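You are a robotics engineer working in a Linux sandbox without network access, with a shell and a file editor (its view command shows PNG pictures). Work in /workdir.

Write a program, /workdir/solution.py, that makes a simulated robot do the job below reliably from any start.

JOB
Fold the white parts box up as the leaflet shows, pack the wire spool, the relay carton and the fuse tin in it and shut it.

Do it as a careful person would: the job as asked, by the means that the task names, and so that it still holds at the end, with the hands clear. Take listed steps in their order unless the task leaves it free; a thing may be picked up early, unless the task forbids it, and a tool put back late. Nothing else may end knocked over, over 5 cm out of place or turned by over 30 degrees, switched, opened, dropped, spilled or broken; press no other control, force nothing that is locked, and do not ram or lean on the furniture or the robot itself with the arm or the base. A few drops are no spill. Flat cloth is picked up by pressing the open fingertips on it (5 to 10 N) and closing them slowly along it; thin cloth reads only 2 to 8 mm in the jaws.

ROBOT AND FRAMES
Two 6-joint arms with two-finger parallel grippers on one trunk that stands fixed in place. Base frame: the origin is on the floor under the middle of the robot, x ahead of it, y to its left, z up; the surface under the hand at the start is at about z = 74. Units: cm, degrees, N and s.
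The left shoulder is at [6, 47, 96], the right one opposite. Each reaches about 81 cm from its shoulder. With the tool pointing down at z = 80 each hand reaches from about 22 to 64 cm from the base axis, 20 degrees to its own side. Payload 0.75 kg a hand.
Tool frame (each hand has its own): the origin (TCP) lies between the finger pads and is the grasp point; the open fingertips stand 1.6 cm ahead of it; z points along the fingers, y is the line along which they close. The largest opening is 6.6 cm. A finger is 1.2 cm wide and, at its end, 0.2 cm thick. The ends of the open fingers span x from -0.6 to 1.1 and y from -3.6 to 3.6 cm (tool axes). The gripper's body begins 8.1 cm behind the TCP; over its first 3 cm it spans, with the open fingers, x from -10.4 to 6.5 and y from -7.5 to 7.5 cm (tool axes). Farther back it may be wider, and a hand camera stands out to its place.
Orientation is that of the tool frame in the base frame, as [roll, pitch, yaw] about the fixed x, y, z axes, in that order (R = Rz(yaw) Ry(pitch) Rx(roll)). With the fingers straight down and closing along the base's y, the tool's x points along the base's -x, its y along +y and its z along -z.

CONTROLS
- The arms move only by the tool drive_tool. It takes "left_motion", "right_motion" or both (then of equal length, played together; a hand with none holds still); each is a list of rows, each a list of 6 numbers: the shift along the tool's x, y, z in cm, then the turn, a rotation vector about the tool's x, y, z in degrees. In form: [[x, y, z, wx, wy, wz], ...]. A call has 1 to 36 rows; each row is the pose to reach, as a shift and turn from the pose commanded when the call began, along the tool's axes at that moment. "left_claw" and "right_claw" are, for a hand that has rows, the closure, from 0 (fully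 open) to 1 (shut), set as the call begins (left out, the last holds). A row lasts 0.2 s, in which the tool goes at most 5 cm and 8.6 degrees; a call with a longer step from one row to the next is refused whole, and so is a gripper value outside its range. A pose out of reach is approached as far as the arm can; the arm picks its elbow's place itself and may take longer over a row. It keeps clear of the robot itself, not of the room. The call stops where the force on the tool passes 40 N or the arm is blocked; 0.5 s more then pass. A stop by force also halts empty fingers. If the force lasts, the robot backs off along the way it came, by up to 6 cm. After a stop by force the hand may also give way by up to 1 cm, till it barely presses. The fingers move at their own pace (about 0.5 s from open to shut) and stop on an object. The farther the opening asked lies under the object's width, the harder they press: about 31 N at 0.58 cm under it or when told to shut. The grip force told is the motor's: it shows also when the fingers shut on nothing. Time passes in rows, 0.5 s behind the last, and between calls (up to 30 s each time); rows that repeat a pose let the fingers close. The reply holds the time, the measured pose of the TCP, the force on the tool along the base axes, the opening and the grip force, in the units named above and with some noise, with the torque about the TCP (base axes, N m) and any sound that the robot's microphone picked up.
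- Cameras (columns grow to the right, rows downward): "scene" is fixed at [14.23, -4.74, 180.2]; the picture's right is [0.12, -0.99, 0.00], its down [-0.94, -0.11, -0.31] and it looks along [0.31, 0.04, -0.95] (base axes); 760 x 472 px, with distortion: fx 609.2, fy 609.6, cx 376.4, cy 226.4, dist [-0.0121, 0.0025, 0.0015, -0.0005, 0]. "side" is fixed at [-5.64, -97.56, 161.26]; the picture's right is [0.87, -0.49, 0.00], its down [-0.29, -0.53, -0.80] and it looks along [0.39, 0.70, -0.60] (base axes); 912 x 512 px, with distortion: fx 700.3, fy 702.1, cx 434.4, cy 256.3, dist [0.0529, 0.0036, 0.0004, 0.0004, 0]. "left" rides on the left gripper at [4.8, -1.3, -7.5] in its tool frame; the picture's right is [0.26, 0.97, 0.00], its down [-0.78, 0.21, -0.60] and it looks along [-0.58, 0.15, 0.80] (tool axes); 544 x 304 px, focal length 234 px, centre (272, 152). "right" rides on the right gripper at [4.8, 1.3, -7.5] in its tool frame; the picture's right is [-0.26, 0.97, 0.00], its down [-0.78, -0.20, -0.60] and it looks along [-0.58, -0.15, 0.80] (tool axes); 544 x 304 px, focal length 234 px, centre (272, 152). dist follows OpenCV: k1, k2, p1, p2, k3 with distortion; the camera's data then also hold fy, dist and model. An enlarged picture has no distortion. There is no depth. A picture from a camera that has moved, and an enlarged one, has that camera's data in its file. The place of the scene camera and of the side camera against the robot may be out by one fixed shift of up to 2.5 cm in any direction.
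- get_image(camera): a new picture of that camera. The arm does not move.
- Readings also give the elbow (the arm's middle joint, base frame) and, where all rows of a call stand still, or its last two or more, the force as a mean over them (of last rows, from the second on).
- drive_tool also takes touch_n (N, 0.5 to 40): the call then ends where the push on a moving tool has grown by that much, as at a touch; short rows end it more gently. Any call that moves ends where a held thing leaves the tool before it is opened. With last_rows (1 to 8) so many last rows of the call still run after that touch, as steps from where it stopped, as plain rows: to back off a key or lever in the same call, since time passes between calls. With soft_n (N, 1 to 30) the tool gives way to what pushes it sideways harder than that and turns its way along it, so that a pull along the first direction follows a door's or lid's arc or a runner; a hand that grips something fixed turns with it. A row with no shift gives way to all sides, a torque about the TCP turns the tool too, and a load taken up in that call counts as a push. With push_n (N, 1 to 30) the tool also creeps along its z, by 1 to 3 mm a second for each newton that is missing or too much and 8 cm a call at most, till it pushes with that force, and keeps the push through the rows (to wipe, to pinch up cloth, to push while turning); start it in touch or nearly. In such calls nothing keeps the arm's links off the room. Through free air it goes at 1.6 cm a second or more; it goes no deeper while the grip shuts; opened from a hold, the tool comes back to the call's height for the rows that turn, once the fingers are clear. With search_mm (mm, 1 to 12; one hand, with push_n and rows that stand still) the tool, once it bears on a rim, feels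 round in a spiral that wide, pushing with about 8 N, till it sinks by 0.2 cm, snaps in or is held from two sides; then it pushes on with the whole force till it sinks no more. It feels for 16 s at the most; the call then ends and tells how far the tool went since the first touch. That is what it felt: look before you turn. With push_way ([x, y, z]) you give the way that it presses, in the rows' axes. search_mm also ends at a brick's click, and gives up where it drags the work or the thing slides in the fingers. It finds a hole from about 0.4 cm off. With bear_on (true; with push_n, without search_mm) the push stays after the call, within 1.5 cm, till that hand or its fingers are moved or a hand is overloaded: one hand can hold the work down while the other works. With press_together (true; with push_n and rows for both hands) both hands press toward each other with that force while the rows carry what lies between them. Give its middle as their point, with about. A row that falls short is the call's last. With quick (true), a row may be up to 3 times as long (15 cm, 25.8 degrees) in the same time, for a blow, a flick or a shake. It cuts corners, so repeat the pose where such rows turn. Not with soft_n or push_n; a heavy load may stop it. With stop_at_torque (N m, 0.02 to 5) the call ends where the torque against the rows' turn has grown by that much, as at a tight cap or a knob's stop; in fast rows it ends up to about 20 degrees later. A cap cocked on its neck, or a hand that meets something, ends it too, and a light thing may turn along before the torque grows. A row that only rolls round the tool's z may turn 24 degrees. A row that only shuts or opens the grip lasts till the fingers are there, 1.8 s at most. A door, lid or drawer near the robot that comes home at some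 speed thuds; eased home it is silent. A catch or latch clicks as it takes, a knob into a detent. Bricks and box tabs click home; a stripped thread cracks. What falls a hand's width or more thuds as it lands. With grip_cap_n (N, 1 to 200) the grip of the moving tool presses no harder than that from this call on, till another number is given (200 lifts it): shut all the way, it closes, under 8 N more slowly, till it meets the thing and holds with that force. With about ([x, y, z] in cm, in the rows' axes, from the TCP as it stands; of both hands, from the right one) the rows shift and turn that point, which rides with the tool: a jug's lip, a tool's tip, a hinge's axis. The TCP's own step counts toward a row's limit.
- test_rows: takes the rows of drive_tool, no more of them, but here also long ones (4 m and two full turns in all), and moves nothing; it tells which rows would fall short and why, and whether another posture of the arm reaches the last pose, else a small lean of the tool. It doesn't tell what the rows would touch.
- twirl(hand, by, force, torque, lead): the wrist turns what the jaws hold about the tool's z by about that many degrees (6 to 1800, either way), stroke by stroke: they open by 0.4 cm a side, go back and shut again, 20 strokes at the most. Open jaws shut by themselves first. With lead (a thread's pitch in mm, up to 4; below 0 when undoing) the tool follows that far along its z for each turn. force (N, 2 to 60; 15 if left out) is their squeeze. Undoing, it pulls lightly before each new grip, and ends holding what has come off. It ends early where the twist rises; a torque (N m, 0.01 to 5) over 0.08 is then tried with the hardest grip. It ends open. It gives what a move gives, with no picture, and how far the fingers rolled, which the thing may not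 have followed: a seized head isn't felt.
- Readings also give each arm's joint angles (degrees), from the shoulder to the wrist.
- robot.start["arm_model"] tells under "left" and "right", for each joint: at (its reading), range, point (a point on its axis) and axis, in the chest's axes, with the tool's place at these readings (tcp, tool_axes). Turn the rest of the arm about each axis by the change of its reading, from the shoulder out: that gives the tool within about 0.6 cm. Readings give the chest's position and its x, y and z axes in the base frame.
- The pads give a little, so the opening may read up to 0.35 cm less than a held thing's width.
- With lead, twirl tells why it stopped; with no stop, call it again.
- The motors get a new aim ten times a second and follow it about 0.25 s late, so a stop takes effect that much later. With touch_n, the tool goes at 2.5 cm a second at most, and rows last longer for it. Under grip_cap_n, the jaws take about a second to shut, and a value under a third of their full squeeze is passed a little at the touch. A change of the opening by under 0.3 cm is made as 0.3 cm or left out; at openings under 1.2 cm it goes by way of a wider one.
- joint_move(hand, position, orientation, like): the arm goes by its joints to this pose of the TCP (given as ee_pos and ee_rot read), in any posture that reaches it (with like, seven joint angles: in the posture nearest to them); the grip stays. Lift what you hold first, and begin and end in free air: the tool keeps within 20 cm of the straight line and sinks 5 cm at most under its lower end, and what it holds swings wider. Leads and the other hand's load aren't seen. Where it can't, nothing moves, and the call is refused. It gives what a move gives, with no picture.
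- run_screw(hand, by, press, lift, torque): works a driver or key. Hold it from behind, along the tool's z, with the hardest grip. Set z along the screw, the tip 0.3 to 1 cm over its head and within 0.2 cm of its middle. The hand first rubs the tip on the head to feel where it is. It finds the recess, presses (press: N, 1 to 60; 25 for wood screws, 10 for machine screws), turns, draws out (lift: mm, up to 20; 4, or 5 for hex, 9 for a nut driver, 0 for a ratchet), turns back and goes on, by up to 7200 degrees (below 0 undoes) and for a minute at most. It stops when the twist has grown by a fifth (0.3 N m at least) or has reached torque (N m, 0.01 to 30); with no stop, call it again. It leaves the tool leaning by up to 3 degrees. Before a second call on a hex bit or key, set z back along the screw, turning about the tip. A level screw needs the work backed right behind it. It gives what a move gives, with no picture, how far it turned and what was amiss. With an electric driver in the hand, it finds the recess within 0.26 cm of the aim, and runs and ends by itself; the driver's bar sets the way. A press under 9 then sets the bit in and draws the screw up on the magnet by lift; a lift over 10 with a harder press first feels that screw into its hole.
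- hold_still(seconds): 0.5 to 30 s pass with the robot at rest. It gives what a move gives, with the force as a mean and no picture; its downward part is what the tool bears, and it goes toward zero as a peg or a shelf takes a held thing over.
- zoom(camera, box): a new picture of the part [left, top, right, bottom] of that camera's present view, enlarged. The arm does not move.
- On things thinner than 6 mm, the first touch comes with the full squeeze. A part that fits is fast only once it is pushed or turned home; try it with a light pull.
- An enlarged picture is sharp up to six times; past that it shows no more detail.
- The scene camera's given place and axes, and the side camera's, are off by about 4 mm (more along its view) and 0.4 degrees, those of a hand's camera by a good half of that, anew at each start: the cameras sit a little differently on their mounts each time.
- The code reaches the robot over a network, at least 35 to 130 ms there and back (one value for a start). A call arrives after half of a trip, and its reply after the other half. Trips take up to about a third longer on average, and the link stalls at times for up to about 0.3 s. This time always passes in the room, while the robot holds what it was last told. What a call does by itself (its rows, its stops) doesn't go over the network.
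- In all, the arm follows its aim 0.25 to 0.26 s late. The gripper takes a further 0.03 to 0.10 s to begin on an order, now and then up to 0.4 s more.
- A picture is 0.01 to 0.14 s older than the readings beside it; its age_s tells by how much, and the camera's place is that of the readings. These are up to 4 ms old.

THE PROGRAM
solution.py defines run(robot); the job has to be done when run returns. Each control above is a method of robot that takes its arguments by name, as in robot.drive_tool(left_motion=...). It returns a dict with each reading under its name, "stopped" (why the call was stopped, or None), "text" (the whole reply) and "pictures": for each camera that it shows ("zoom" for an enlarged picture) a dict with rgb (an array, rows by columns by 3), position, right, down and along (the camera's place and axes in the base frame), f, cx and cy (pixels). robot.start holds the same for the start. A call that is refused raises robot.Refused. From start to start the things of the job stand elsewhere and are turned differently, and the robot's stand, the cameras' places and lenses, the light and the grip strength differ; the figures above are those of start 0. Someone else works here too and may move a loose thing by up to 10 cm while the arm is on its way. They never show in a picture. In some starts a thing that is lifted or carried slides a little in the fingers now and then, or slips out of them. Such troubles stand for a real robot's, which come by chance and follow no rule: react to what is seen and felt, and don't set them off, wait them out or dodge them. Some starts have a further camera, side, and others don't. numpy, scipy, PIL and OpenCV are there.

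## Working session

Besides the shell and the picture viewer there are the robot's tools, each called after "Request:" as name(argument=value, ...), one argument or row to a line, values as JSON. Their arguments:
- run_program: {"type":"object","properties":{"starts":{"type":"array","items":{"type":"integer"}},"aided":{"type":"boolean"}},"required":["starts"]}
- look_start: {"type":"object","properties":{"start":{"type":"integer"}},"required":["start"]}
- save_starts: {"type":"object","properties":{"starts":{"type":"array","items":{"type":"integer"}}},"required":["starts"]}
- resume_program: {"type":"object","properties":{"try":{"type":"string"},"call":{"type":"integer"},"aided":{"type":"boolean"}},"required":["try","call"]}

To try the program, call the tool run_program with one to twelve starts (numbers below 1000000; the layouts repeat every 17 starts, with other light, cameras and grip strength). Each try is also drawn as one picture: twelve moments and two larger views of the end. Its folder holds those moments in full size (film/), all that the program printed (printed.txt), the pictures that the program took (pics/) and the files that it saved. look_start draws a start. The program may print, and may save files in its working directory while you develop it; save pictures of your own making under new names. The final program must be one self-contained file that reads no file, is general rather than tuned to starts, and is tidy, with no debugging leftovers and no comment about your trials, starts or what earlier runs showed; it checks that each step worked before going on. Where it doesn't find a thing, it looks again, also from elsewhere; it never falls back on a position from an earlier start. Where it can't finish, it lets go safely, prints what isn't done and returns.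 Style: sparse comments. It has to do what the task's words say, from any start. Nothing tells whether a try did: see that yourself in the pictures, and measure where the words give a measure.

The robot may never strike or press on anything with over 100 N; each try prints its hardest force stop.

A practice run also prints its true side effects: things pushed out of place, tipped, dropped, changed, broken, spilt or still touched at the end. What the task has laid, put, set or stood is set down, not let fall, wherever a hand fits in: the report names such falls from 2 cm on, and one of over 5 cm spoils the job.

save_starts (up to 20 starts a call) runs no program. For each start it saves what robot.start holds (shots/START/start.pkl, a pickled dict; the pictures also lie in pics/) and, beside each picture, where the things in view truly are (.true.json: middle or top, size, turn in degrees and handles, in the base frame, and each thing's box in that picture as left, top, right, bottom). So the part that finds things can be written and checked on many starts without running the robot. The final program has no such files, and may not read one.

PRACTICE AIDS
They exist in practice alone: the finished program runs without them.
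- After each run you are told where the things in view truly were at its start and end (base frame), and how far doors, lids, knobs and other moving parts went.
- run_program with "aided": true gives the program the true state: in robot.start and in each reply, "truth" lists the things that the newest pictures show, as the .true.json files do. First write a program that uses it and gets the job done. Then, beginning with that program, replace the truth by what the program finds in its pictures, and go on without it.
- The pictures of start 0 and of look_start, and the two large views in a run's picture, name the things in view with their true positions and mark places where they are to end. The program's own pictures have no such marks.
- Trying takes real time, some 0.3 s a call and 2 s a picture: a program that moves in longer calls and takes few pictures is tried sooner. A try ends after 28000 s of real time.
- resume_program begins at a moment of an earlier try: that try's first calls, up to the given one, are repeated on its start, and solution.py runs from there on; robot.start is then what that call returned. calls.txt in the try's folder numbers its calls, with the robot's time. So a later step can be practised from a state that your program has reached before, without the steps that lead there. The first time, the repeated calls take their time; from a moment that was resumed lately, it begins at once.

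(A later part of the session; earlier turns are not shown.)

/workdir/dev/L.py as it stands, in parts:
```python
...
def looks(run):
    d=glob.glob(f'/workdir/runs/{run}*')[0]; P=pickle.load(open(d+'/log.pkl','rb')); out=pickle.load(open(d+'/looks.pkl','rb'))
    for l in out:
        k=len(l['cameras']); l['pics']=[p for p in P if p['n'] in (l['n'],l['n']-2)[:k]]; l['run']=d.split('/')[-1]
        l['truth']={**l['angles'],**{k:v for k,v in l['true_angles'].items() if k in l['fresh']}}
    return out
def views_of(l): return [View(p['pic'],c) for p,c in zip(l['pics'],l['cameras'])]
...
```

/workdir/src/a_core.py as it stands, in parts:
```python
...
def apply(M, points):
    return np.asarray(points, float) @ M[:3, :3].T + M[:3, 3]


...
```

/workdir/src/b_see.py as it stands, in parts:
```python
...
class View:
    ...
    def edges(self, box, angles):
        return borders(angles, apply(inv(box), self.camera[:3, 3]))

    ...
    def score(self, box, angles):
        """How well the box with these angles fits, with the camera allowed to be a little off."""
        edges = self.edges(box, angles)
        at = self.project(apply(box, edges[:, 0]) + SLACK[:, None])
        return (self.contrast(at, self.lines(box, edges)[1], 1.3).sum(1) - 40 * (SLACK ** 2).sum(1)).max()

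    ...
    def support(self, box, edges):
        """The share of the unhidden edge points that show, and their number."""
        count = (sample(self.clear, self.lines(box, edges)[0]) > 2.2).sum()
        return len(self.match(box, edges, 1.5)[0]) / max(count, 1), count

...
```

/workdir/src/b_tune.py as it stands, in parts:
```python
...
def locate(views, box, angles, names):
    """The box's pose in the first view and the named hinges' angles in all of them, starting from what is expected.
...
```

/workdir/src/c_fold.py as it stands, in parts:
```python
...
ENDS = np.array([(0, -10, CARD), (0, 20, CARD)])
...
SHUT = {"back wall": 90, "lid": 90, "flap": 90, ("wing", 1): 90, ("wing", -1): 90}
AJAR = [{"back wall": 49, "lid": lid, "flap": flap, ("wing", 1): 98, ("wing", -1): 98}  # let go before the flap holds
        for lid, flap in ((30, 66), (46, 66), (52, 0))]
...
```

Request:
run_program(
  starts=[55,56,57,58,59,60,61,62,63,65,67,68],
  aided=true,
)

```text
start 55: the program ran to its end; ended at 1176 s after 508 calls; force stops 0; side effects: none; picture: runs/063_start55/film.png
truly, at the start (base frame, cm): white parts box middle [42.5, 4.4, 74.1], turned -22.0 degrees; wire spool middle [30.6, 35.7, 74.9], turned -29.0 degrees; white parts box inside top [42.6, 4.5, 74.3], turned -22.0 degrees; relay carton middle [54.7, -31.4, 74.9], turned 170.0 degrees; fuse tin middle [42.1, -27.3, 74.8], turned 91.0 degrees; white parts box left back ear middle [35.7, 18.1, 74.1], turned to 0.0 degrees (shut 90.0, open 0.0); white parts box left side middle [32.0, 8.5, 74.1], turned to -0.0 degrees (shut 90.0, open 0.0); white parts box inner wall middle [36.5, -10.7, 74.1], turned to -0.0 degrees (shut 90.0, open 0.0); white parts box back wall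 middle [46.3, 14.0, 74.1], turned to -0.0 degrees (shut 90.0, open 0.0); white parts box wall top middle [37.6, -8.0, 74.1], turned to -0.0 degrees (shut 90.0, open 0.0); white parts box left lid wing middle [40.5, 27.2, 74.1], turned to 0.0 degrees (shut 90.0, open 0.0); white parts box left front ear middle [28.2, -1.0, 74.1], turned to -0.0 degrees (shut 90.0, open 0.0); white parts box front wall middle [38.7, -5.2, 74.1], turned to -0.0 degrees (shut 90.0, open 0.0); white parts box right front ear middle [49.2, -9.3, 74.1], turned to -0.0 degrees (shut 90.0, open 0.0); white parts box lid middle [49.9, 23.1, 74.1], turned to 0.0 degrees (shut 90.0, open 0.0); white parts box right back ear middle [56.8, 9.8, 74.1], turned to 0.0 degrees (shut 90.0, open 0.0)
truly, at the end (base frame, cm): white parts box middle [38.0, 2.1, 74.1], turned -3.0 degrees; relay carton middle [41.2, 4.7, 75.2], turned 87.0 degrees
truly, parts that move: white parts box left back ear turns from 90 (shut) to 0 (open) degrees: 0 at the start, -32.6 to 149.7 on the way, 89.5 at the end; white parts box left side turns from 90 (shut) to 0 (open) degrees: -0 at the start, -0 to 147.9 on the way, 90.2 at the end; white parts box inner wall turns from 90 (shut) to 0 (open) degrees: -0 at the start, -0 to 125.2 on the way, 94 at the end; white parts box back wall turns from 90 (shut) to 0 (open) degrees: -0 at the start, -1.1 to 90.5 on the way, 87.7 at the end; white parts box wall top turns from 90 (shut) to 0 (open) degrees: -0 at the start, -0 to 87 on the way, 85.2 at the end; white parts box left lid wing turns from 90 (shut) to 0 (open) degrees: 0 at the start, -0.1 to 165.1 on the way, 98.7 at the end; white parts box left front ear turns from 90 (shut) to 0 (open) degrees: -0 at the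 start, -32.6 to 147.4 on the way, 89.6 at the end; white parts box front wall turns from 90 (shut) to 0 (open) degrees: -0 at the start, -0.3 to 90.5 on the way, 89.5 at the end

start 56: the program ran to its end; ended at 1170 s after 499 calls; force stops 0; side effects: none; picture: runs/063_start56/film.png
truly, at the start (base frame, cm): white parts box middle [43.4, 15.7, 74.1], turned -157.0 degrees; wire spool middle [50.7, 42.8, 74.9], turned 169.0 degrees; white parts box inside top [43.4, 15.5, 74.3], turned -157.0 degrees; relay carton middle [50.8, -29.6, 74.9], turned 57.0 degrees; fuse tin middle [65.4, -20.6, 74.8], turned -118.0 degrees; white parts box front wall middle [39.3, 25.2, 74.1], turned to -0.0 degrees (shut 90.0, open 0.0); white parts box right side middle [33.0, 11.2, 74.1], turned to -0.0 degrees (shut 90.0, open 0.0); white parts box right front ear middle [29.0, 20.6, 74.1], turned to -0.0 degrees (shut 90.0, open 0.0); white parts box wall top middle [38.1, 27.9, 74.1], turned to -0.0 degrees (shut 90.0, open 0.0); white parts box inner wall middle [37.0, 30.6, 74.1], turned to -0.0 degrees (shut 90.0, open 0.0); white parts box right lid wing middle [42.0, -7.2, 74.1], turned to 0.0 degrees (shut 90.0, open 0.0); white parts box right back ear middle [37.0, 1.8, 74.1], turned to 0.0 degrees (shut 90.0, open 0.0); white parts box back wall middle [47.4, 6.2, 74.1], turned to -0.0 degrees (shut 90.0, open 0.0); white parts box left side middle [53.8, 20.1, 74.1], turned to -0.0 degrees (shut 90.0, open 0.0); white parts box left front ear middle [49.7, 29.5, 74.1], turned to -0.0 degrees (shut 90.0, open 0.0); white parts box lid middle [51.3, -2.8, 74.1], turned to 0.0 degrees (shut 90.0, open 0.0)
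truly, at the end (base frame, cm): white parts box middle [37.1, -2.3, 74.1], turned -178.0 degrees; relay carton middle [40.0, -0.3, 75.2], turned -90.0 degrees; fuse tin middle [33.4, -0.3, 75.1], turned 92.0 degrees
truly, parts that move: white parts box front wall turns from 90 (shut) to 0 (open) degrees: -0 at the start, -0.3 to 90.6 on the way, 89.5 at the end; white parts box right side turns from 90 (shut) to 0 (open) degrees: -0 at the start, -0 to 148.6 on the way, 89.4 at the end; white parts box right front ear turns from 90 (shut) to 0 (open) degrees: -0 at the start, -35.6 to 147.6 on the way, 89.6 at the end; white parts box wall top turns from 90 (shut) to 0 (open) degrees: -0 at the start, -0 to 86.4 on the way, 84 at the end; white parts box inner wall turns from 90 (shut) to 0 (open) degrees: -0 at the start, -0 to 125.5 on the way, 95.2 at the end; white parts box right lid wing turns from 90 (shut) to 0 (open) degrees: 0 at the start, -0.1 to 164.9 on the way, 98.8 at the end; white parts box right back ear turns from 90 (shut) to 0 (open) degrees: 0 at the start, -35.5 to 147.5 on the way, 89.5 at the end; white parts box back wall turns from 90 (shut) to 0 (open) degrees: -0 at the start, -1.2 to 90.5 on the way, 87.7 at the end

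start 57: the program ran to its end; ended at 1187 s after 499 calls; force stops 0; side effects: none; picture: runs/063_start57/film.png
truly, at the start (base frame, cm): white parts box middle [41.3, 2.3, 74.1], turned -164.0 degrees; wire spool middle [48.2, 32.7, 74.9], turned 70.0 degrees; white parts box inside top [41.4, 2.2, 74.3], turned -164.0 degrees; relay carton middle [33.4, -30.1, 74.9], turned -161.0 degrees; fuse tin middle [32.7, -38.5, 74.8], turned -175.0 degrees; white parts box front wall middle [38.5, 12.3, 74.1], turned to -0.0 degrees (shut 90.0, open 0.0); white parts box right front ear middle [27.6, 9.1, 74.1], turned to -0.0 degrees (shut 90.0, open 0.0); white parts box wall top middle [37.7, 15.1, 74.1], turned to -0.0 degrees (shut 90.0, open 0.0); white parts box right side middle [30.4, -0.7, 74.1], turned to -0.0 degrees (shut 90.0, open 0.0); white parts box inner wall middle [36.9, 18.0, 74.1], turned to -0.0 degrees (shut 90.0, open 0.0); white parts box left front ear middle [49.4, 15.3, 74.1], turned to -0.0 degrees (shut 90.0, open 0.0); white parts box left side middle [52.2, 5.4, 74.1], turned to -0.0 degrees (shut 90.0, open 0.0); white parts box back wall middle [44.1, -7.6, 74.1], turned to -0.0 degrees (shut 90.0, open 0.0); white parts box right back ear middle [33.2, -10.6, 74.1], turned to 0.0 degrees (shut 90.0, open 0.0); white parts box right lid wing middle [37.0, -20.1, 74.1], turned to 0.0 degrees (shut 90.0, open 0.0); white parts box lid middle [46.8, -17.0, 74.1], turned to 0.0 degrees (shut 90.0, open 0.0)
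truly, at the end (base frame, cm): white parts box middle [38.2, -2.8, 74.1], turned -178.0 degrees; relay carton middle [41.0, -0.3, 75.2], turned -87.0 degrees; fuse tin middle [34.8, -0.8, 75.1], turned 92.0 degrees
truly, parts that move: white parts box front wall turns from 90 (shut) to 0 (open) degrees: -0 at the start, -0.2 to 90.6 on the way, 89.5 at the end; white parts box right front ear turns from 90 (shut) to 0 (open) degrees: -0 at the start, -28.6 to 147.5 on the way, 89.6 at the end; white parts box wall top turns from 90 (shut) to 0 (open) degrees: -0 at the start, -0 to 89.4 on the way, 85.3 at the end; white parts box right side turns from 90 (shut) to 0 (open) degrees: -0 at the start, -0 to 147 on the way, 89.5 at the end; white parts box inner wall turns from 90 (shut) to 0 (open) degrees: -0 at the start, -0 to 122.9 on the way, 93.9 at the end; white parts box left front ear turns from 90 (shut) to 0 (open) degrees: -0 at the start, -12.7 to 146.5 on the way, 89.6 at the end; white parts box left side turns from 90 (shut) to 0 (open) degrees: -0 at the start, -0 to 140.8 on the way, 89.5 at the end; white parts box back wall turns from 90 (shut) to 0 (open) degrees: -0 at the start, -1.2 to 90.5 on the way, 87.7 at the end

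start 58: the program ran to its end; ended at 1140 s after 493 calls; force stops 0; side effects: none; picture: runs/063_start58/film.png
truly, at the start (base frame, cm): white parts box middle [46.0, -1.4, 74.1], turned 172.0 degrees; wire spool middle [38.2, 43.4, 74.9], turned 162.0 degrees; white parts box inside top [45.9, -1.6, 74.3], turned 172.0 degrees; relay carton middle [58.8, -34.5, 74.9], turned 71.0 degrees; fuse tin middle [65.6, -20.0, 74.8], turned 46.0 degrees; white parts box right front ear middle [36.2, 10.3, 74.1], turned to -0.0 degrees (shut 90.0, open 0.0); white parts box inner wall middle [48.3, 14.7, 74.1], turned to -0.0 degrees (shut 90.0, open 0.0); white parts box wall top middle [47.9, 11.7, 74.1], turned to -0.0 degrees (shut 90.0, open 0.0); white parts box front wall middle [47.4, 8.8, 74.1], turned to -0.0 degrees (shut 90.0, open 0.0); white parts box right side middle [34.8, 0.2, 74.1], turned to -0.0 degrees (shut 90.0, open 0.0); white parts box right lid wing middle [32.9, -20.2, 74.1], turned to 0.0 degrees (shut 90.0, open 0.0); white parts box lid middle [43.1, -21.4, 74.1], turned to 0.0 degrees (shut 90.0, open 0.0); white parts box right back ear middle [33.3, -10.0, 74.1], turned to 0.0 degrees (shut 90.0, open 0.0); white parts box lid flap middle [41.8, -30.6, 74.1], turned to 0.0 degrees (shut 90.0, open 0.0); white parts box back wall middle [44.5, -11.7, 74.1], turned to -0.0 degrees (shut 90.0, open 0.0); white parts box left front ear middle [58.6, 7.1, 74.1], turned to -0.0 degrees (shut 90.0, open 0.0)
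truly, at the end (base frame, cm): white parts box middle [37.9, -2.3, 74.1], turned -178.0 degrees; relay carton middle [40.4, -0.1, 75.2], turned 92.0 degrees; fuse tin middle [34.4, -0.3, 75.1], turned 91.0 degrees
truly, parts that move: white parts box right front ear turns from 90 (shut) to 0 (open) degrees: -0 at the start, -31.8 to 147.6 on the way, 89.6 at the end; white parts box inner wall turns from 90 (shut) to 0 (open) degrees: -0 at the start, -0 to 125.3 on the way, 90.8 at the end; white parts box wall top turns from 90 (shut) to 0 (open) degrees: -0 at the start, -0 to 89.9 on the way, 88.4 at the end; white parts box front wall turns from 90 (shut) to 0 (open) degrees: -0 at the start, -0.3 to 90.5 on the way, 89.5 at the end; white parts box right side turns from 90 (shut) to 0 (open) degrees: -0 at the start, -0 to 147.7 on the way, 89.4 at the end; white parts box right lid wing turns from 90 (shut) to 0 (open) degrees: 0 at the start, -0.2 to 163.1 on the way, 97.5 at the end; white parts box lid turns from 90 (shut) to 0 (open) degrees: 0 at the start, -0.4 to 92.9 on the way, 92.9 at the end; white parts box right back ear turns from 90 (shut) to 0 (open) degrees: 0 at the start, -31.7 to 150.1 on the way, 89.5 at the end
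Trying again: the wire spool was not grasped well.
Trying again: the move was stopped: stopped in row 5 (left hand): the held thing left the tool; the commanded pose is now the measured one.

start 59: the program ran to its end; ended at 1134 s after 488 calls; force stops 0; side effects: none; picture: runs/063_start59/film.png
truly, at the start (base frame, cm): white parts box middle [38.9, 2.6, 74.1], turned -152.0 degrees; wire spool middle [32.5, 34.1, 74.9], turned 35.0 degrees; white parts box inside top [39.0, 2.4, 74.3], turned -152.0 degrees; relay carton middle [34.8, -32.6, 74.9], turned -77.0 degrees; fuse tin middle [46.2, -38.2, 74.8], turned -31.0 degrees; white parts box right back ear middle [33.8, -11.8, 74.1], turned to 0.0 degrees (shut 90.0, open 0.0); white parts box right front ear middle [24.1, 6.3, 74.1], turned to -0.0 degrees (shut 90.0, open 0.0); white parts box right lid wing middle [39.6, -20.3, 74.1], turned to 0.0 degrees (shut 90.0, open 0.0); white parts box front wall middle [34.0, 11.7, 74.1], turned to -0.0 degrees (shut 90.0, open 0.0); white parts box wall top middle [32.6, 14.3, 74.1], turned to -0.0 degrees (shut 90.0, open 0.0); white parts box inner wall middle [31.2, 16.9, 74.1], turned to -0.0 degrees (shut 90.0, open 0.0); white parts box right side middle [28.9, -2.8, 74.1], turned to -0.0 degrees (shut 90.0, open 0.0); white parts box back wall middle [43.8, -6.5, 74.1], turned to -0.0 degrees (shut 90.0, open 0.0); white parts box lid middle [48.4, -15.1, 74.1], turned to 0.0 degrees (shut 90.0, open 0.0); white parts box left front ear middle [44.0, 17.0, 74.1], turned to -0.0 degrees (shut 90.0, open 0.0); white parts box lid flap middle [52.8, -23.4, 74.1], turned to 0.0 degrees (shut 90.0, open 0.0)
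truly, at the end (base frame, cm): white parts box middle [37.2, -2.1, 74.1], turned -177.0 degrees; relay carton middle [40.0, 0.6, 75.2], turned 95.0 degrees; fuse tin middle [33.6, -0.3, 75.1], turned -87.0 degrees
truly, parts that move: white parts box right back ear turns from 90 (shut) to 0 (open) degrees: 0 at the start, -44.8 to 150.5 on the way, 89.5 at the end; white parts box right front ear turns from 90 (shut) to 0 (open) degrees: -0 at the start, -44.9 to 147.5 on the way, 89.6 at the end; white parts box right lid wing turns from 90 (shut) to 0 (open) degrees: 0 at the start, -0.3 to 166.7 on the way, 99.7 at the end; white parts box front wall turns from 90 (shut) to 0 (open) degrees: -0 at the start, -0.3 to 90.6 on the way, 89.5 at the end; white parts box wall top turns from 90 (shut) to 0 (open) degrees: -0 at the start, -0 to 91.4 on the way, 88.2 at the end; white parts box inner wall turns from 90 (shut) to 0 (open) degrees: -0 at the start, -0 to 124.6 on the way, 91 at the end; white parts box right side turns from 90 (shut) to 0 (open) degrees: -0 at the start, -0 to 150.9 on the way, 89.4 at the end; white parts box back wall turns from 90 (shut) to 0 (open) degrees: -0 at the start, -1.3 to 90.5 on the way, 87.7 at the end

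start 60: the program ran to its end; ended at 1141 s after 492 calls; force stops 0; side effects: none; picture: runs/063_start60/film.png
truly, at the start (base frame, cm): white parts box middle [44.6, 11.5, 74.1], turned 165.0 degrees; wire spool middle [34.0, 36.5, 74.9], turned -87.0 degrees; white parts box inside top [44.5, 11.3, 74.3], turned 165.0 degrees; relay carton middle [38.7, -32.1, 74.9], turned 45.0 degrees; fuse tin middle [52.6, -30.0, 74.8], turned 52.0 degrees; white parts box lid middle [39.4, -7.9, 74.1], turned to 0.0 degrees (shut 90.0, open 0.0); white parts box right lid wing middle [29.4, -5.6, 74.1], turned to 0.0 degrees (shut 90.0, open 0.0); white parts box lid flap middle [36.9, -17.0, 74.1], turned to 0.0 degrees (shut 90.0, open 0.0); white parts box right side middle [33.6, 14.4, 74.1], turned to -0.0 degrees (shut 90.0, open 0.0); white parts box back wall middle [41.9, 1.5, 74.1], turned to -0.0 degrees (shut 90.0, open 0.0); white parts box left lid wing middle [49.1, -10.9, 74.1], turned to 0.0 degrees (shut 90.0, open 0.0); white parts box right back ear middle [31.0, 4.5, 74.1], turned to 0.0 degrees (shut 90.0, open 0.0); white parts box right front ear middle [36.3, 24.3, 74.1], turned to -0.0 degrees (shut 90.0, open 0.0); white parts box left back ear middle [52.8, -1.3, 74.1], turned to 0.0 degrees (shut 90.0, open 0.0); white parts box front wall middle [47.3, 21.5, 74.1], turned to -0.0 degrees (shut 90.0, open 0.0); white parts box wall top middle [48.0, 24.4, 74.1], turned to -0.0 degrees (shut 90.0, open 0.0)
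truly, at the end (base frame, cm): white parts box middle [35.4, -2.1, 74.1], turned -180.0 degrees; relay carton middle [38.3, 0.0, 75.2], turned 92.0 degrees; fuse tin middle [31.9, 0.1, 75.1], turned 92.0 degrees
truly, parts that move: white parts box lid turns from 90 (shut) to 0 (open) degrees: 0 at the start, -2.1 to 92.2 on the way, 92.2 at the end; white parts box right lid wing turns from 90 (shut) to 0 (open) degrees: 0 at the start, -0.3 to 166.3 on the way, 99.3 at the end; white parts box lid flap turns from 90 (shut) to 0 (open) degrees: 0 at the start, -30.2 to 111.8 on the way, 87.5 at the end; white parts box right side turns from 90 (shut) to 0 (open) degrees: -0 at the start, -0 to 148 on the way, 89.3 at the end; white parts box back wall turns from 90 (shut) to 0 (open) degrees: -0 at the start, -1.1 to 90.5 on the way, 87.7 at the end; white parts box left lid wing turns from 90 (shut) to 0 (open) degrees: 0 at the start, 0 to 169.3 on the way, 100.8 at the end; white parts box right back ear turns from 90 (shut) to 0 (open) degrees: 0 at the start, -32.9 to 151 on the way, 89.5 at the end; white parts box right front ear turns from 90 (shut) to 0 (open) degrees: -0 at the start, -33 to 148.1 on the way, 89.6 at the end

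start 61: the program ran to its end; ended at 1151 s after 489 calls; force stops 0; side effects: none; picture: runs/063_start61/film.png
truly, at the start (base frame, cm): white parts box middle [44.1, 5.5, 74.1], turned 142.0 degrees; wire spool middle [44.9, 34.0, 74.9], turned 123.0 degrees; white parts box inside top [44.0, 5.3, 74.3], turned 142.0 degrees; relay carton middle [36.0, -32.2, 74.9], turned -89.0 degrees; fuse tin middle [52.8, -27.8, 74.8], turned -84.0 degrees; white parts box left lid wing middle [39.6, -17.0, 74.1], turned to 0.0 degrees (shut 90.0, open 0.0); white parts box left back ear middle [46.7, -9.6, 74.1], turned to 0.0 degrees (shut 90.0, open 0.0); white parts box lid middle [31.7, -10.4, 74.1], turned to 0.0 degrees (shut 90.0, open 0.0); white parts box lid flap middle [26.0, -17.8, 74.1], turned to 0.0 degrees (shut 90.0, open 0.0); white parts box back wall middle [37.8, -2.7, 74.1], turned to -0.0 degrees (shut 90.0, open 0.0); white parts box right back ear middle [28.9, 4.3, 74.1], turned to 0.0 degrees (shut 90.0, open 0.0); white parts box right side middle [35.2, 12.4, 74.1], turned to -0.0 degrees (shut 90.0, open 0.0); white parts box left side middle [53.0, -1.5, 74.1], turned to -0.0 degrees (shut 90.0, open 0.0); white parts box right lid wing middle [23.5, -4.4, 74.1], turned to 0.0 degrees (shut 90.0, open 0.0); white parts box right front ear middle [41.5, 20.5, 74.1], turned to -0.0 degrees (shut 90.0, open 0.0); parts box leaflet middle [74.7, -3.9, 87.3], turned -87.0 degrees
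truly, at the end (base frame, cm): white parts box middle [37.4, -2.9, 74.1], turned -178.0 degrees; relay carton middle [40.5, -0.6, 75.2], turned 91.0 degrees; fuse tin middle [33.9, -0.8, 75.1], turned -88.0 degrees
truly, parts that move: white parts box left lid wing turns from 90 (shut) to 0 (open) degrees: 0 at the start, -0.5 to 168.3 on the way, 100.1 at the end; white parts box left back ear turns from 90 (shut) to 0 (open) degrees: 0 at the start, -20.9 to 153.8 on the way, 89.6 at the end; white parts box lid turns from 90 (shut) to 0 (open) degrees: 0 at the start, -2.4 to 92.5 on the way, 92.5 at the end; white parts box lid flap turns from 90 (shut) to 0 (open) degrees: 0 at the start, -29.7 to 111.9 on the way, 87.2 at the end; white parts box back wall turns from 90 (shut) to 0 (open) degrees: -0 at the start, -1.2 to 90.5 on the way, 87.7 at the end; white parts box right back ear turns from 90 (shut) to 0 (open) degrees: 0 at the start, -32.1 to 150.1 on the way, 89.5 at the end; white parts box right side turns from 90 (shut) to 0 (open) degrees: -0 at the start, -0 to 147.8 on the way, 89.6 at the end; white parts box left side turns from 90 (shut) to 0 (open) degrees: -0 at the start, -0 to 143.8 on the way, 89.3 at the end

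start 62: the program ran to its end; ended at 1112 s after 493 calls; force stops 0; side effects: none; picture: runs/063_start62/film.png
truly, at the start (base frame, cm): white parts box middle [38.0, 6.2, 74.1], turned -156.0 degrees; wire spool middle [51.5, 46.2, 74.9], turned 62.0 degrees; white parts box inside top [38.1, 6.0, 74.3], turned -156.0 degrees; relay carton middle [51.2, -39.6, 74.9], turned 133.0 degrees; fuse tin middle [60.4, -32.9, 74.8], turned 64.0 degrees; white parts box right lid wing middle [36.9, -16.7, 74.1], turned to 0.0 degrees (shut 90.0, open 0.0); white parts box lid middle [46.1, -12.2, 74.1], turned to 0.0 degrees (shut 90.0, open 0.0); white parts box right back ear middle [31.8, -7.8, 74.1], turned to 0.0 degrees (shut 90.0, open 0.0); white parts box lid flap middle [49.9, -20.8, 74.1], turned to 0.0 degrees (shut 90.0, open 0.0); white parts box back wall middle [42.2, -3.3, 74.1], turned to -0.0 degrees (shut 90.0, open 0.0); white parts box left lid wing middle [55.6, -8.4, 74.1], turned to 0.0 degrees (shut 90.0, open 0.0); white parts box right side middle [27.7, 1.6, 74.1], turned to -0.0 degrees (shut 90.0, open 0.0); white parts box right front ear middle [23.5, 11.0, 74.1], turned to -0.0 degrees (shut 90.0, open 0.0); white parts box front wall middle [33.8, 15.6, 74.1], turned to -0.0 degrees (shut 90.0, open 0.0); white parts box left back ear middle [52.5, 1.4, 74.1], turned to 0.0 degrees (shut 90.0, open 0.0); white parts box wall top middle [32.6, 18.3, 74.1], turned to -0.0 degrees (shut 90.0, open 0.0)
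truly, at the end (base frame, cm): white parts box middle [36.9, -3.0, 74.1], turned -180.0 degrees; relay carton middle [39.8, -0.9, 75.2], turned 90.0 degrees; fuse tin middle [33.5, -0.7, 75.1], turned 90.0 degrees
truly, parts that move: white parts box right lid wing turns from 90 (shut) to 0 (open) degrees: 0 at the start, 0 to 166.1 on the way, 99.4 at the end; white parts box lid turns from 90 (shut) to 0 (open) degrees: 0 at the start, -1.9 to 92.9 on the way, 92.9 at the end; white parts box right back ear turns from 90 (shut) to 0 (open) degrees: 0 at the start, -30.5 to 150.9 on the way, 89.5 at the end; white parts box lid flap turns from 90 (shut) to 0 (open) degrees: 0 at the start, -28.6 to 111.5 on the way, 86.8 at the end; white parts box back wall turns from 90 (shut) to 0 (open) degrees: -0 at the start, -1.2 to 90.5 on the way, 87.7 at the end; white parts box left lid wing turns from 90 (shut) to 0 (open) degrees: 0 at the start, -0.1 to 169 on the way, 100.9 at the end; white parts box right side turns from 90 (shut) to 0 (open) degrees: -0 at the start, -0 to 147.5 on the way, 89.4 at the end; white parts box right front ear turns from 90 (shut) to 0 (open) degrees: -0 at the start, -30.6 to 147.9 on the way, 89.6 at the end
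Trying again: the move was stopped: stopped in row 6 (left hand): the force on the tool changed by as much as was asked; the commanded pose now lies on the row's line, as far along as the tool got.

start 63: the program ran to its end; ended at 1190 s after 497 calls; force stops 0; side effects: none; picture: runs/063_start63/film.png
truly, at the start (base frame, cm): white parts box middle [39.7, -2.2, 74.1], turned -13.0 degrees; wire spool middle [35.5, 46.5, 74.9], turned -85.0 degrees; white parts box inside top [39.8, -2.0, 74.3], turned -13.0 degrees; relay carton middle [48.9, -31.9, 74.9], turned 145.0 degrees; fuse tin middle [38.4, -30.1, 74.8], turned -8.0 degrees; white parts box wall top middle [36.8, -15.2, 74.1], turned to -0.0 degrees (shut 90.0, open 0.0); white parts box inner wall middle [36.1, -18.1, 74.1], turned to -0.0 degrees (shut 90.0, open 0.0); white parts box front wall middle [37.4, -12.3, 74.1], turned to -0.0 degrees (shut 90.0, open 0.0); white parts box left front ear middle [26.4, -9.7, 74.1], turned to -0.0 degrees (shut 90.0, open 0.0); white parts box left back ear middle [31.0, 10.3, 74.1], turned to 0.0 degrees (shut 90.0, open 0.0); white parts box back wall middle [42.0, 7.9, 74.1], turned to -0.0 degrees (shut 90.0, open 0.0); white parts box left side middle [28.7, 0.3, 74.1], turned to -0.0 degrees (shut 90.0, open 0.0); white parts box left lid wing middle [34.3, 20.0, 74.1], turned to 0.0 degrees (shut 90.0, open 0.0); white parts box right front ear middle [48.5, -14.7, 74.1], turned to -0.0 degrees (shut 90.0, open 0.0); white parts box lid middle [44.2, 17.4, 74.1], turned to 0.0 degrees (shut 90.0, open 0.0); white parts box right side middle [50.8, -4.7, 74.1], turned to -0.0 degrees (shut 90.0, open 0.0)
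truly, at the end (base frame, cm): white parts box middle [37.6, 2.9, 74.1], turned 1.0 degrees; relay carton middle [40.6, 5.7, 75.2], turned 90.0 degrees
truly, parts that move: white parts box wall top turns from 90 (shut) to 0 (open) degrees: -0 at the start, -0 to 87 on the way, 84.4 at the end; white parts box inner wall turns from 90 (shut) to 0 (open) degrees: -0 at the start, -0 to 124.2 on the way, 94.8 at the end; white parts box front wall turns from 90 (shut) to 0 (open) degrees: -0 at the start, -0.3 to 90.6 on the way, 89.5 at the end; white parts box left front ear turns from 90 (shut) to 0 (open) degrees: -0 at the start, -31.7 to 147.4 on the way, 89.6 at the end; white parts box left back ear turns from 90 (shut) to 0 (open) degrees: 0 at the start, -31.6 to 152.4 on the way, 89.5 at the end; white parts box back wall turns from 90 (shut) to 0 (open) degrees: -0 at the start, -0.7 to 90.5 on the way, 87.8 at the end; white parts box left side turns from 90 (shut) to 0 (open) degrees: -0 at the start, -0 to 147.7 on the way, 89.5 at the end; white parts box left lid wing turns from 90 (shut) to 0 (open) degrees: 0 at the start, -0.1 to 163.6 on the way, 97.8 at the end

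start 65: the program ran to its end; ended at 1110 s after 481 calls; force stops 0; side effects: none; picture: runs/063_start65/film.png
truly, at the start (base frame, cm): white parts box middle [40.0, 11.0, 74.1], turned -176.0 degrees; wire spool middle [47.2, 37.9, 74.9], turned -88.0 degrees; white parts box inside top [40.0, 10.8, 74.3], turned -176.0 degrees; relay carton middle [46.0, -36.6, 74.9], turned 177.0 degrees; fuse tin middle [34.1, -28.3, 74.8], turned -16.0 degrees; white parts box front wall middle [39.4, 21.3, 74.1], turned to -0.0 degrees (shut 90.0, open 0.0); white parts box wall top middle [39.2, 24.3, 74.1], turned to -0.0 degrees (shut 90.0, open 0.0); white parts box inner wall middle [39.0, 27.2, 74.1], turned to -0.0 degrees (shut 90.0, open 0.0); white parts box right front ear middle [28.1, 20.5, 74.1], turned to -0.0 degrees (shut 90.0, open 0.0); white parts box right side middle [28.7, 10.3, 74.1], turned to -0.0 degrees (shut 90.0, open 0.0); white parts box left front ear middle [50.7, 21.9, 74.1], turned to -0.0 degrees (shut 90.0, open 0.0); white parts box left side middle [51.3, 11.7, 74.1], turned to -0.0 degrees (shut 90.0, open 0.0); white parts box back wall middle [40.7, 0.7, 74.1], turned to -0.0 degrees (shut 90.0, open 0.0); white parts box right back ear middle [29.4, 0.0, 74.1], turned to 0.0 degrees (shut 90.0, open 0.0); white parts box right lid wing middle [31.2, -10.1, 74.1], turned to 0.0 degrees (shut 90.0, open 0.0); white parts box lid middle [41.3, -9.1, 74.1], turned to 0.0 degrees (shut 90.0, open 0.0)
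truly, at the end (base frame, cm): white parts box middle [37.1, -3.0, 74.1], turned -179.0 degrees; relay carton middle [40.0, -1.0, 75.2], turned 91.0 degrees; fuse tin middle [33.8, -1.0, 75.1], turned 91.0 degrees
truly, parts that move: white parts box front wall turns from 90 (shut) to 0 (open) degrees: -0 at the start, -0.3 to 90.5 on the way, 89.5 at the end; white parts box wall top turns from 90 (shut) to 0 (open) degrees: -0 at the start, -0 to 88.4 on the way, 86.1 at the end; white parts box inner wall turns from 90 (shut) to 0 (open) degrees: -0 at the start, -0 to 124.9 on the way, 93.1 at the end; white parts box right front ear turns from 90 (shut) to 0 (open) degrees: -0 at the start, -36.6 to 147.8 on the way, 89.6 at the end; white parts box right side turns from 90 (shut) to 0 (open) degrees: -0 at the start, -0 to 148.8 on the way, 89.6 at the end; white parts box left front ear turns from 90 (shut) to 0 (open) degrees: -0 at the start, -17.5 to 148.2 on the way, 89.6 at the end; white parts box left side turns from 90 (shut) to 0 (open) degrees: -0 at the start, -0 to 142.6 on the way, 89.5 at the end; white parts box back wall turns from 90 (shut) to 0 (open) degrees: -0 at the start, -1 to 90.5 on the way, 87.7 at the end

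start 67: the program ran to its end; ended at 1192 s after 482 calls; force stops 0; side effects: none; picture: runs/063_start67/film.png
truly, at the start (base frame, cm): white parts box middle [41.3, -0.9, 74.1], turned -10.0 degrees; wire spool middle [45.8, 45.9, 74.9], turned 29.0 degrees; white parts box inside top [41.3, -0.8, 74.3], turned -10.0 degrees; relay carton middle [28.3, -32.8, 74.9], turned -157.0 degrees; fuse tin middle [44.1, -28.8, 74.8], turned 63.0 degrees; white parts box left back ear middle [31.9, 11.1, 74.1], turned to 0.0 degrees (shut 90.0, open 0.0); white parts box back wall middle [43.0, 9.3, 74.1], turned to -0.0 degrees (shut 90.0, open 0.0); white parts box left side middle [30.1, 1.0, 74.1], turned to -0.0 degrees (shut 90.0, open 0.0); white parts box left lid wing middle [34.7, 21.0, 74.1], turned to 0.0 degrees (shut 90.0, open 0.0); white parts box inner wall middle [38.5, -16.9, 74.1], turned to -0.0 degrees (shut 90.0, open 0.0); white parts box lid middle [44.7, 18.9, 74.1], turned to 0.0 degrees (shut 90.0, open 0.0); white parts box wall top middle [39.0, -14.0, 74.1], turned to -0.0 degrees (shut 90.0, open 0.0); white parts box front wall middle [39.5, -11.1, 74.1], turned to -0.0 degrees (shut 90.0, open 0.0); white parts box right front ear middle [50.7, -12.9, 74.1], turned to -0.0 degrees (shut 90.0, open 0.0); white parts box left front ear middle [28.4, -9.1, 74.1], turned to -0.0 degrees (shut 90.0, open 0.0); white parts box right back ear middle [54.1, 7.3, 74.1], turned to 0.0 degrees (shut 90.0, open 0.0)
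truly, at the end (base frame, cm): white parts box middle [37.5, 2.1, 74.1], turned -2.0 degrees; relay carton middle [40.8, 4.8, 75.2], turned -93.0 degrees
truly, parts that move: white parts box left back ear turns from 90 (shut) to 0 (open) degrees: 0 at the start, -29.3 to 149.8 on the way, 89.5 at the end; white parts box back wall turns from 90 (shut) to 0 (open) degrees: -0 at the start, -0.8 to 90.5 on the way, 87.6 at the end; white parts box left side turns from 90 (shut) to 0 (open) degrees: -0 at the start, -0 to 147.2 on the way, 89.3 at the end; white parts box left lid wing turns from 90 (shut) to 0 (open) degrees: 0 at the start, -0.1 to 165.5 on the way, 98.9 at the end; white parts box inner wall turns from 90 (shut) to 0 (open) degrees: -0 at the start, -0 to 125 on the way, 92.5 at the end; white parts box lid turns from 90 (shut) to 0 (open) degrees: 0 at the start, -4.1 to 92.3 on the way, 92.3 at the end; white parts box wall top turns from 90 (shut) to 0 (open) degrees: -0 at the start, -0 to 89.2 on the way, 86.7 at the end; white parts box front wall turns from 90 (shut) to 0 (open) degrees: -0 at the start, -0.3 to 90.5 on the way, 89.5 at the end

start 68: the program ran to its end; ended at 1251 s after 516 calls; force stops 0; side effects: none; picture: runs/063_start68/film.png
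truly, at the start (base frame, cm): white parts box middle [47.7, 7.3, 74.1], turned 158.0 degrees; wire spool middle [60.3, 39.2, 74.9], turned 27.0 degrees; white parts box inside top [47.6, 7.1, 74.3], turned 158.0 degrees; relay carton middle [25.0, -30.1, 74.9], turned -153.0 degrees; fuse tin middle [49.5, -42.2, 74.8], turned 130.0 degrees; white parts box right side middle [37.2, 11.6, 74.1], turned to -0.0 degrees (shut 90.0, open 0.0); white parts box right back ear middle [33.3, 2.1, 74.1], turned to 0.0 degrees (shut 90.0, open 0.0); white parts box right front ear middle [41.1, 21.1, 74.1], turned to -0.0 degrees (shut 90.0, open 0.0); white parts box back wall middle [43.7, -2.2, 74.1], turned to -0.0 degrees (shut 90.0, open 0.0); white parts box front wall middle [51.6, 16.9, 74.1], turned to -0.0 degrees (shut 90.0, open 0.0); white parts box right lid wing middle [30.4, -7.7, 74.1], turned to 0.0 degrees (shut 90.0, open 0.0); white parts box wall top middle [52.7, 19.6, 74.1], turned to -0.0 degrees (shut 90.0, open 0.0); white parts box inner wall middle [53.8, 22.3, 74.1], turned to -0.0 degrees (shut 90.0, open 0.0); white parts box lid middle [40.0, -11.3, 74.1], turned to 0.0 degrees (shut 90.0, open 0.0); white parts box lid flap middle [36.5, -20.0, 74.1], turned to 0.0 degrees (shut 90.0, open 0.0); white parts box left side middle [58.1, 3.0, 74.1], turned to -0.0 degrees (shut 90.0, open 0.0)
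truly, at the end (base frame, cm): white parts box middle [37.5, -2.4, 74.1], turned -179.0 degrees
truly, parts that move: white parts box right side turns from 90 (shut) to 0 (open) degrees: -0 at the start, -0 to 148 on the way, 89.4 at the end; white parts box right back ear turns from 90 (shut) to 0 (open) degrees: 0 at the start, -33.1 to 150.4 on the way, 89.5 at the end; white parts box right front ear turns from 90 (shut) to 0 (open) degrees: -0 at the start, -33.1 to 147.7 on the way, 89.6 at the end; white parts box back wall turns from 90 (shut) to 0 (open) degrees: -0 at the start, -1.1 to 90.5 on the way, 87.7 at the end; white parts box front wall turns from 90 (shut) to 0 (open) degrees: -0 at the start, -0.2 to 90.6 on the way, 89.5 at the end; white parts box right lid wing turns from 90 (shut) to 0 (open) degrees: 0 at the start, 0 to 165.5 on the way, 98.9 at the end; white parts box wall top turns from 90 (shut) to 0 (open) degrees: -0 at the start, -0 to 90.1 on the way, 86.3 at the end; white parts box inner wall turns from 90 (shut) to 0 (open) degrees: -0 at the start, -0 to 125.4 on the way, 92.9 at the end
Trying again: the lid is folded by only 58 degrees.
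```

```bash
cd /workdir; for d in runs/063_*; do echo "#### $(basename $d) $(grep -oE "RETRY.{0,60}|FAILED.*|[0-9]+:s[^|]*BAD[^|]*|Traceback|DONE.*" $d/out.txt | tr '\n' ';' | cut -c1-500)"; done; echo; grep -E "^\[1[3-8] " runs/063_start68/out.txt | cut -c1-1500; tail -3 runs/063_start68/out.txt | cut -c1-1500
```

```text
#### 063_start55 DONE 506 1156.3;
#### 063_start56 124:s62 fe--10 be--35(-7)BAD s-85 ;DONE 497 1143.4;
#### 063_start57 138:s79 fe--8(-1) be--12(-1)BAD s-82 ;DONE 497 1156.3;
#### 063_start58 RETRY 370 the wire spool was not grasped well;RETRY 391 the move was stopped: stopped in row 5 (left hand): the;DONE 491 1109.7;
#### 063_start59 183:s73 fe+-18(-22) be+-8(-22)BAD s+88 ;DONE 486 1103.7;
#### 063_start60 DONE 490 1110.9;
#### 063_start61 DONE 487 1128.8;
#### 063_start62 124:s69 fe--8(-2) be--35(-2)BAD s-85 ;RETRY 391 the move was stopped: stopped in row 6 (left hand): the;DONE 491 1083.1;
#### 063_start63 DONE 495 1159.2;
#### 063_start65 DONE 479 1096.2;
#### 063_start67 DONE 480 1175.0;
#### 063_start68 74:s52R4 e1.5 BADPOSE ;482:s57R4 e0.4 bw87 lid58(92)BAD ;RETRY 482 the lid is folded by only 58 degrees;DONE 514 1226.7;

[13 wings creased n372 t828] 380:s64 w-100 | 
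[14 wings creased n380 t858] 388:s62 w+98 | 
[15 wire spool packed n388 t890] 393:s69 | 396:wire 1.21 d0.1 e0.3 | 400 grasped: e[ 0.2 0.1 -0.3] F[ 2 -1 2] op 4.73 | 402 set down: e[ 0.3 0 -0.2] F[0 0 1] op 4.73 | 410:s68 | 
[16 relay carton packed n410 t936] 411:s68 | 414:rela 0.80 d0.1 e0.5 | 418 grasped: e[ 0.2 0.2 -0 ] F[ 2 -0 2] op 3.9 | 421 set down: e[ 0.2 -0.1 -0.1] F[3 2 2] op 3.9 | 429:s70 | 
[17 fuse tin packed n429 t977] 430:s70 | 433:fuse 0.61 d0.2 e0.3 | 437 grasped: e[-0.1 0.2 -0.1] F[-1 1 4] op 3.61 | 439 set down: e[ 0.4 0.1 -0 ] F[0 0 1] op 3.61 | 447:s71 | 
[18 lid shut n447 t1006] 448:s71 | 461:s65 bw11 lid0 flap65 | 464 closing: be+=90 be-=90 bw=90 lid=52 w+=99 w-=100 flap=65 e[-0.4 0.3 0.2] F[2 2 3] op 2.99 | 469:s62 lid52 flap65 | 470 flap pushed: bw=88 lid=56 flap=107 e[-0.4 -0.4 0 ] F[ 3 -6 2] op 2.99 | 472 tucked: lid=78 flap=95 e[-0 -0.2 0.1] F[-2 3 -1] op 2.99 | 475 pressed: lid=90 flap=89 e[-0.1 0.1 -0 ] F[-1 -0 3] op 2.99 | 482:s57R4 e0.4 bw87 lid58(92)BAD | RETRY 482 the lid is folded by only 58 degrees
[18 lid shut n447 t1006] 448:s71 | 461:s65 bw11 lid0 flap65 | 464 closing: be+=90 be-=90 bw=90 lid=52 w+=99 w-=100 flap=65 e[-0.4 0.3 0.2] F[2 2 3] op 2.99 | 469:s62 lid52 flap65 | 470 flap pushed: bw=88 lid=56 flap=107 e[-0.4 -0.4 0 ] F[ 3 -6 2] op 2.99 | 472 tucked: lid=78 flap=95 e[-0 -0.2 0.1] F[-2 3 -1] op 2.99 | 475 pressed: lid=90 flap=89 e[-0.1 0.1 -0 ] F[-1 -0 3] op 2.99 | 482:s57R4 e0.4 bw87 lid58(92)BAD | RETRY 482 the lid is folded by only 58 degrees
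489:s68 bw87 lid91 flap95 | 490:s68 | 496 closing: e[0 0.1 0.1] F[1 2 2] op 2.99 | 501:s62 lid88(92) flap82(88) | 502 flap pushed: e[ 0 -0.2 -0 ] F[ 2 -3 0] op 2.99 | 504 tucked: e[ 0 -0.1 -0.1] F[-2 2 -1] op 2.99 | 507 pressed: lid=92 e[ 0 0.1 -0.2] F[-0 1 3] op 2.99 | 514:s63 bw87 lid91 | 
DONE 514 1226.7
```

```bash
cd /workdir; cat dev/m; sed -n 1,40p dev/w20.py 2>/dev/null; ls dev; grep -E "^\[[0-3] " runs/063_start68/out.txt | cut -c1-900; dev/m 063_start68 3 520 1.0 482 489 514
```

```text
#!/usr/bin/env python3
"""m RUN_startN COLS WIDTH GAMMA sel...: montage from log.pkl; sel = n | a-b | n:cam | a-b:cam"""
import sys,pickle,glob,cv2,numpy as np
sys.path.insert(0,'/workdir/dev')
from mont import mont,gam
P=pickle.load(open(glob.glob('/workdir/runs/'+sys.argv[1]+'*')[0]+'/log.pkl','rb')); ims=[];lab=[]
for a in sys.argv[5:]:
    r,_,c=a.partition(':'); lo,_,hi=r.partition('-'); lo=int(lo); hi=int(hi or lo)
    for p in P:
        if lo<=p['n']<=hi and (not c or p['cam'] in c.split(',')): ims.append(gam(np.ascontiguousarray(p['pic']['rgb'][...,::-1]),float(sys.argv[4]))); lab.append(f"{p['n']} {p['cam']}")
mont(ims,int(sys.argv[2]),int(sys.argv[3]),labels=lab); print(len(ims))
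"""re-run looks with both back wall and lid"""
from L import *
exec(open('/workdir/src/c_fold.py').read())
def err(b,T): return 9 if b is None else norm(apply(b,ENDS)-apply(T,ENDS),axis=1).max()
for d in sorted(sum((glob.glob(f'/workdir/runs/{r}*') for r in sys.argv[1:]),[])):
    run=d.split('/')[-1]; s=run
    for l in looks(run):
        if tuple(l['names'])==('back wall','lid','flap') and len(l['pics'])==2:
            vs=views_of(l); T=l['true_box']; A=l['true_angles']; F=l['found_angles']
            sup,b,a=locate(vs,l['box'],l['angles'],l['names'])
            s+=f" | {l['n']} T {A['back wall'] if 'back wall' in l['fresh'] else -1:.0f} {A['lid']:.0f} was {F['back wall']:.0f} {F['lid']:.0f} e{err(l['found'],T):.1f} now {a['back wall']:.0f} {a['lid']:.0f} s{sup:.2f} e{err(b,T):.1f}"
    print(s,flush=True)
L.py
V.py
at
c_fold_old.py
cal4.pkl
e1.py
e10.py
e11.py
e12.py
e2.py
e3.py
e4.py
e5.py
e6.py
e7.py
e8.py
e9.py
flat.py
geo.py
kin.py
lib0.py
lib1.py
m
mk
mk.sh
mock.py
mock_more.py
mockall
mont.py
o
reach.py
rect.py
sd.py
t.py
tp.py
tr.py
v1.py
v10.py
v11.py
v12.py
v2.py
v3.py
v4.py
v5.py
v6.py
v7.py
v8.py
v9.py
w1.py
w10.py
w11.py
w12.py
w13.py
w14.py
w15.py
w16.py
w17.py
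w18.py
w19.py
w2.py
w20.py
w21.py
w3.py
w4.py
w5.py
w6.py
w7.py
w8.py
w9.py
x1.py
x2.py
x3.py
x4.py
x5.py
x6.py
x7.py
x8.py
x9.py
z_dev_old.py
[0 finding the box n0 t0] 14 0.28 
[1 making room n49 t100] 56:rela 0.69 d0.2 e0.3 | 60 grasped: e[ 0.2 0.3 -0.2] F[0 1 2] op 3.9 | 62 set down: e[ 0.1 0.4 -0.1] F[ 0 -0 4] op 3.9 | 
[2 sides up n67 t143] 70:s99 | 74:s52R4 e1.5 BADPOSE | 77:s99 | 80:s99 | 84:s99R4 | 87:s1.00 | 91:s99 | 94:s1.00 | 98:s99 | 108:s99 s--2 | 118:s99 s-2 | 128:s96 s-18 | 134:s89 fe--8 be--8 s-85 | 
[3 sides up n135 t274] 139:s86 | 143:s92 | 153:s89 s+0 | 163:s89 s+10 | 173:s85 s+30 | 179:s78 fe+-10(-16) be+-20(-16) s+88 | 
3
```

View /workdir/v/m.png

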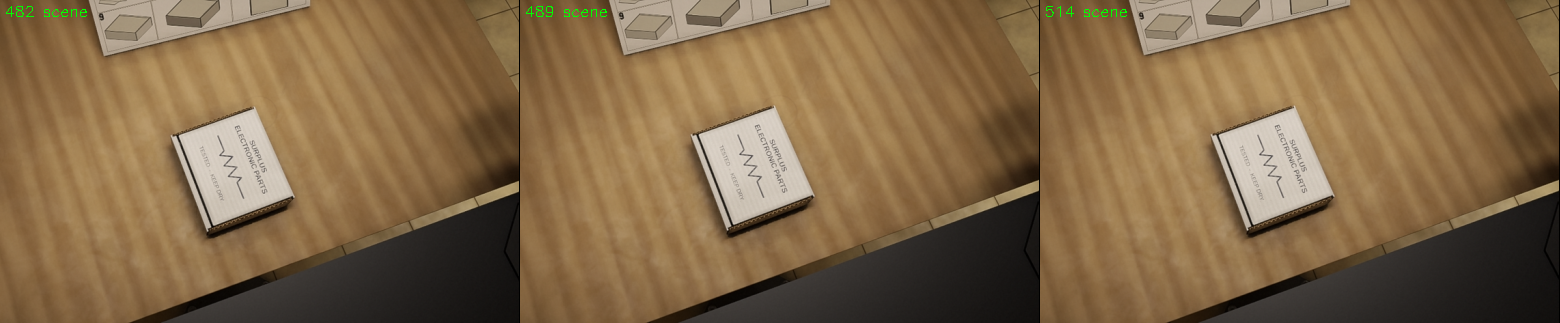

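```bash
cd /workdir/dev; cat L.py; cat > w22.py <<'E'
"""re-run the final surveys"""
from L import *
exec(open('/workdir/src/c_fold.py').read())
def err(b,T): return 9 if b is None else norm(apply(b,ENDS)-apply(T,ENDS),axis=1).max()
for d in sorted(sum((glob.glob(f'/workdir/runs/{r}*') for r in sys.argv[1:]),[])):
    run=d.split('/')[-1]
    for l in looks(run):
        if 'back wall' in l['names'] and 'lid' in l['names'] and l['angles']['lid']>20 and len(l['pics'])==1:
            vs=views_of(l); T=l['true_box']; A=l['true_angles']
            s=f"{run} {l['n']} T {A['back wall']:.0f} {A['lid']:.0f} e0 {err(l['box'],T):.1f}"
            for g in [l['angles']]+[{**l['angles'],**x} for x in AJAR+[SHUT]]:
                sup,b,a=locate(vs,l['box'],g,l['names'])
                s+=f" | s{sup:.2f} e{err(b,T):.1f} "+(f"{a['back wall']:.0f} {a['lid']:.0f} n{vs[0].support(b,vs[0].edges(b,a))[1]} sc{vs[0].score(b,a):.0f}" if a else '')
            print(s,flush=True)
E
time python3 w22.py 063_start68 063_start67 063_start55
```

```text
"""offline access to recorded looks"""
import pickle,glob,sys,time,os
DEBUG=False
for f in ('a_core','b_see','b_things','b_tune'): exec(open(f'/workdir/src/{f}.py').read())
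sys.path.insert(0,'/workdir/dev'); from mont import mont,gam
np.set_printoptions(precision=2,suppress=True,linewidth=200)
def short(name): return ''.join(w[0] for w in name[0].split())+'+-'[name[1]<0] if isinstance(name,tuple) else ''.join(w[0] for w in name.split()) if ' ' in name else name
def looks(run):
    d=glob.glob(f'/workdir/runs/{run}*')[0]; P=pickle.load(open(d+'/log.pkl','rb')); out=pickle.load(open(d+'/looks.pkl','rb'))
    for l in out:
        k=len(l['cameras']); l['pics']=[p for p in P if p['n'] in (l['n'],l['n']-2)[:k]]; l['run']=d.split('/')[-1]
        l['truth']={**l['angles'],**{k:v for k,v in l['true_angles'].items() if k in l['fresh']}}
    return out
def views_of(l): return [View(p['pic'],c) for p,c in zip(l['pics'],l['cameras'])]
def draw(view,models,s=2,g=0.8):
    im=cv2.resize(gam(view.rgb[...,::-1],g),None,fx=s,fy=s,interpolation=cv2.INTER_CUBIC)
    for (box,angles),c in zip(models,((0,255,0),(255,0,255),(255,255,0))):
        for p in view.lines(box,view.edges(box,angles))[0]:
            if np.abs(p).max()<5000: cv2.circle(im,tuple(((p+0.5)*s*8-4).astype(int)),10,c,-1,cv2.LINE_AA,3)
    return im
063_start55 506 T 88 93 e0 0.1 | s0.73 e0.1 87 91 n431 sc218 | s0.52 e0.2 89 7 n357 sc108 | s0.47 e0.2 60 97 n409 sc110 | s0.62 e0.1 87 92 n358 sc173 | s0.73 e0.1 87 91 n431 sc218
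063_start67 480 T 88 92 e0 0.1 | s0.64 e0.5 92 85 n401 sc132 | s0.66 e0.6 93 85 n494 sc181 | s0.39 e0.3 92 86 n490 sc176 | s0.60 e0.4 92 86 n411 sc142 | s0.64 e0.5 92 85 n401 sc132
063_start68 482 T 88 92 e0 0.2 | s0.57 e0.2 87 91 n499 sc202 | s0.50 e0.4 77 30 n438 sc123 | s0.52 e0.1 91 96 n481 sc155 | s0.58 e0.4 87 58 n432 sc151 | s0.57 e0.2 87 91 n499 sc202
063_start68 489 T 88 92 e0 0.4 | s0.60 e0.2 88 56 n458 sc156 | s0.50 e0.4 77 30 n438 sc123 | s0.55 e0.1 91 96 n450 sc163 | s0.57 e0.3 88 57 n439 sc158 | s0.68 e0.2 87 91 n531 sc222
063_start68 514 T 88 93 e0 0.1 | s0.63 e0.1 87 91 n499 sc210 | s0.51 e0.3 76 31 n438 sc127 | s0.53 e0.2 91 96 n480 sc153 | s0.54 e0.1 88 91 n412 sc149 | s0.63 e0.1 87 91 n499 sc210
real	2m10.633s
user	2m8.946s
sys	0m1.599s
```

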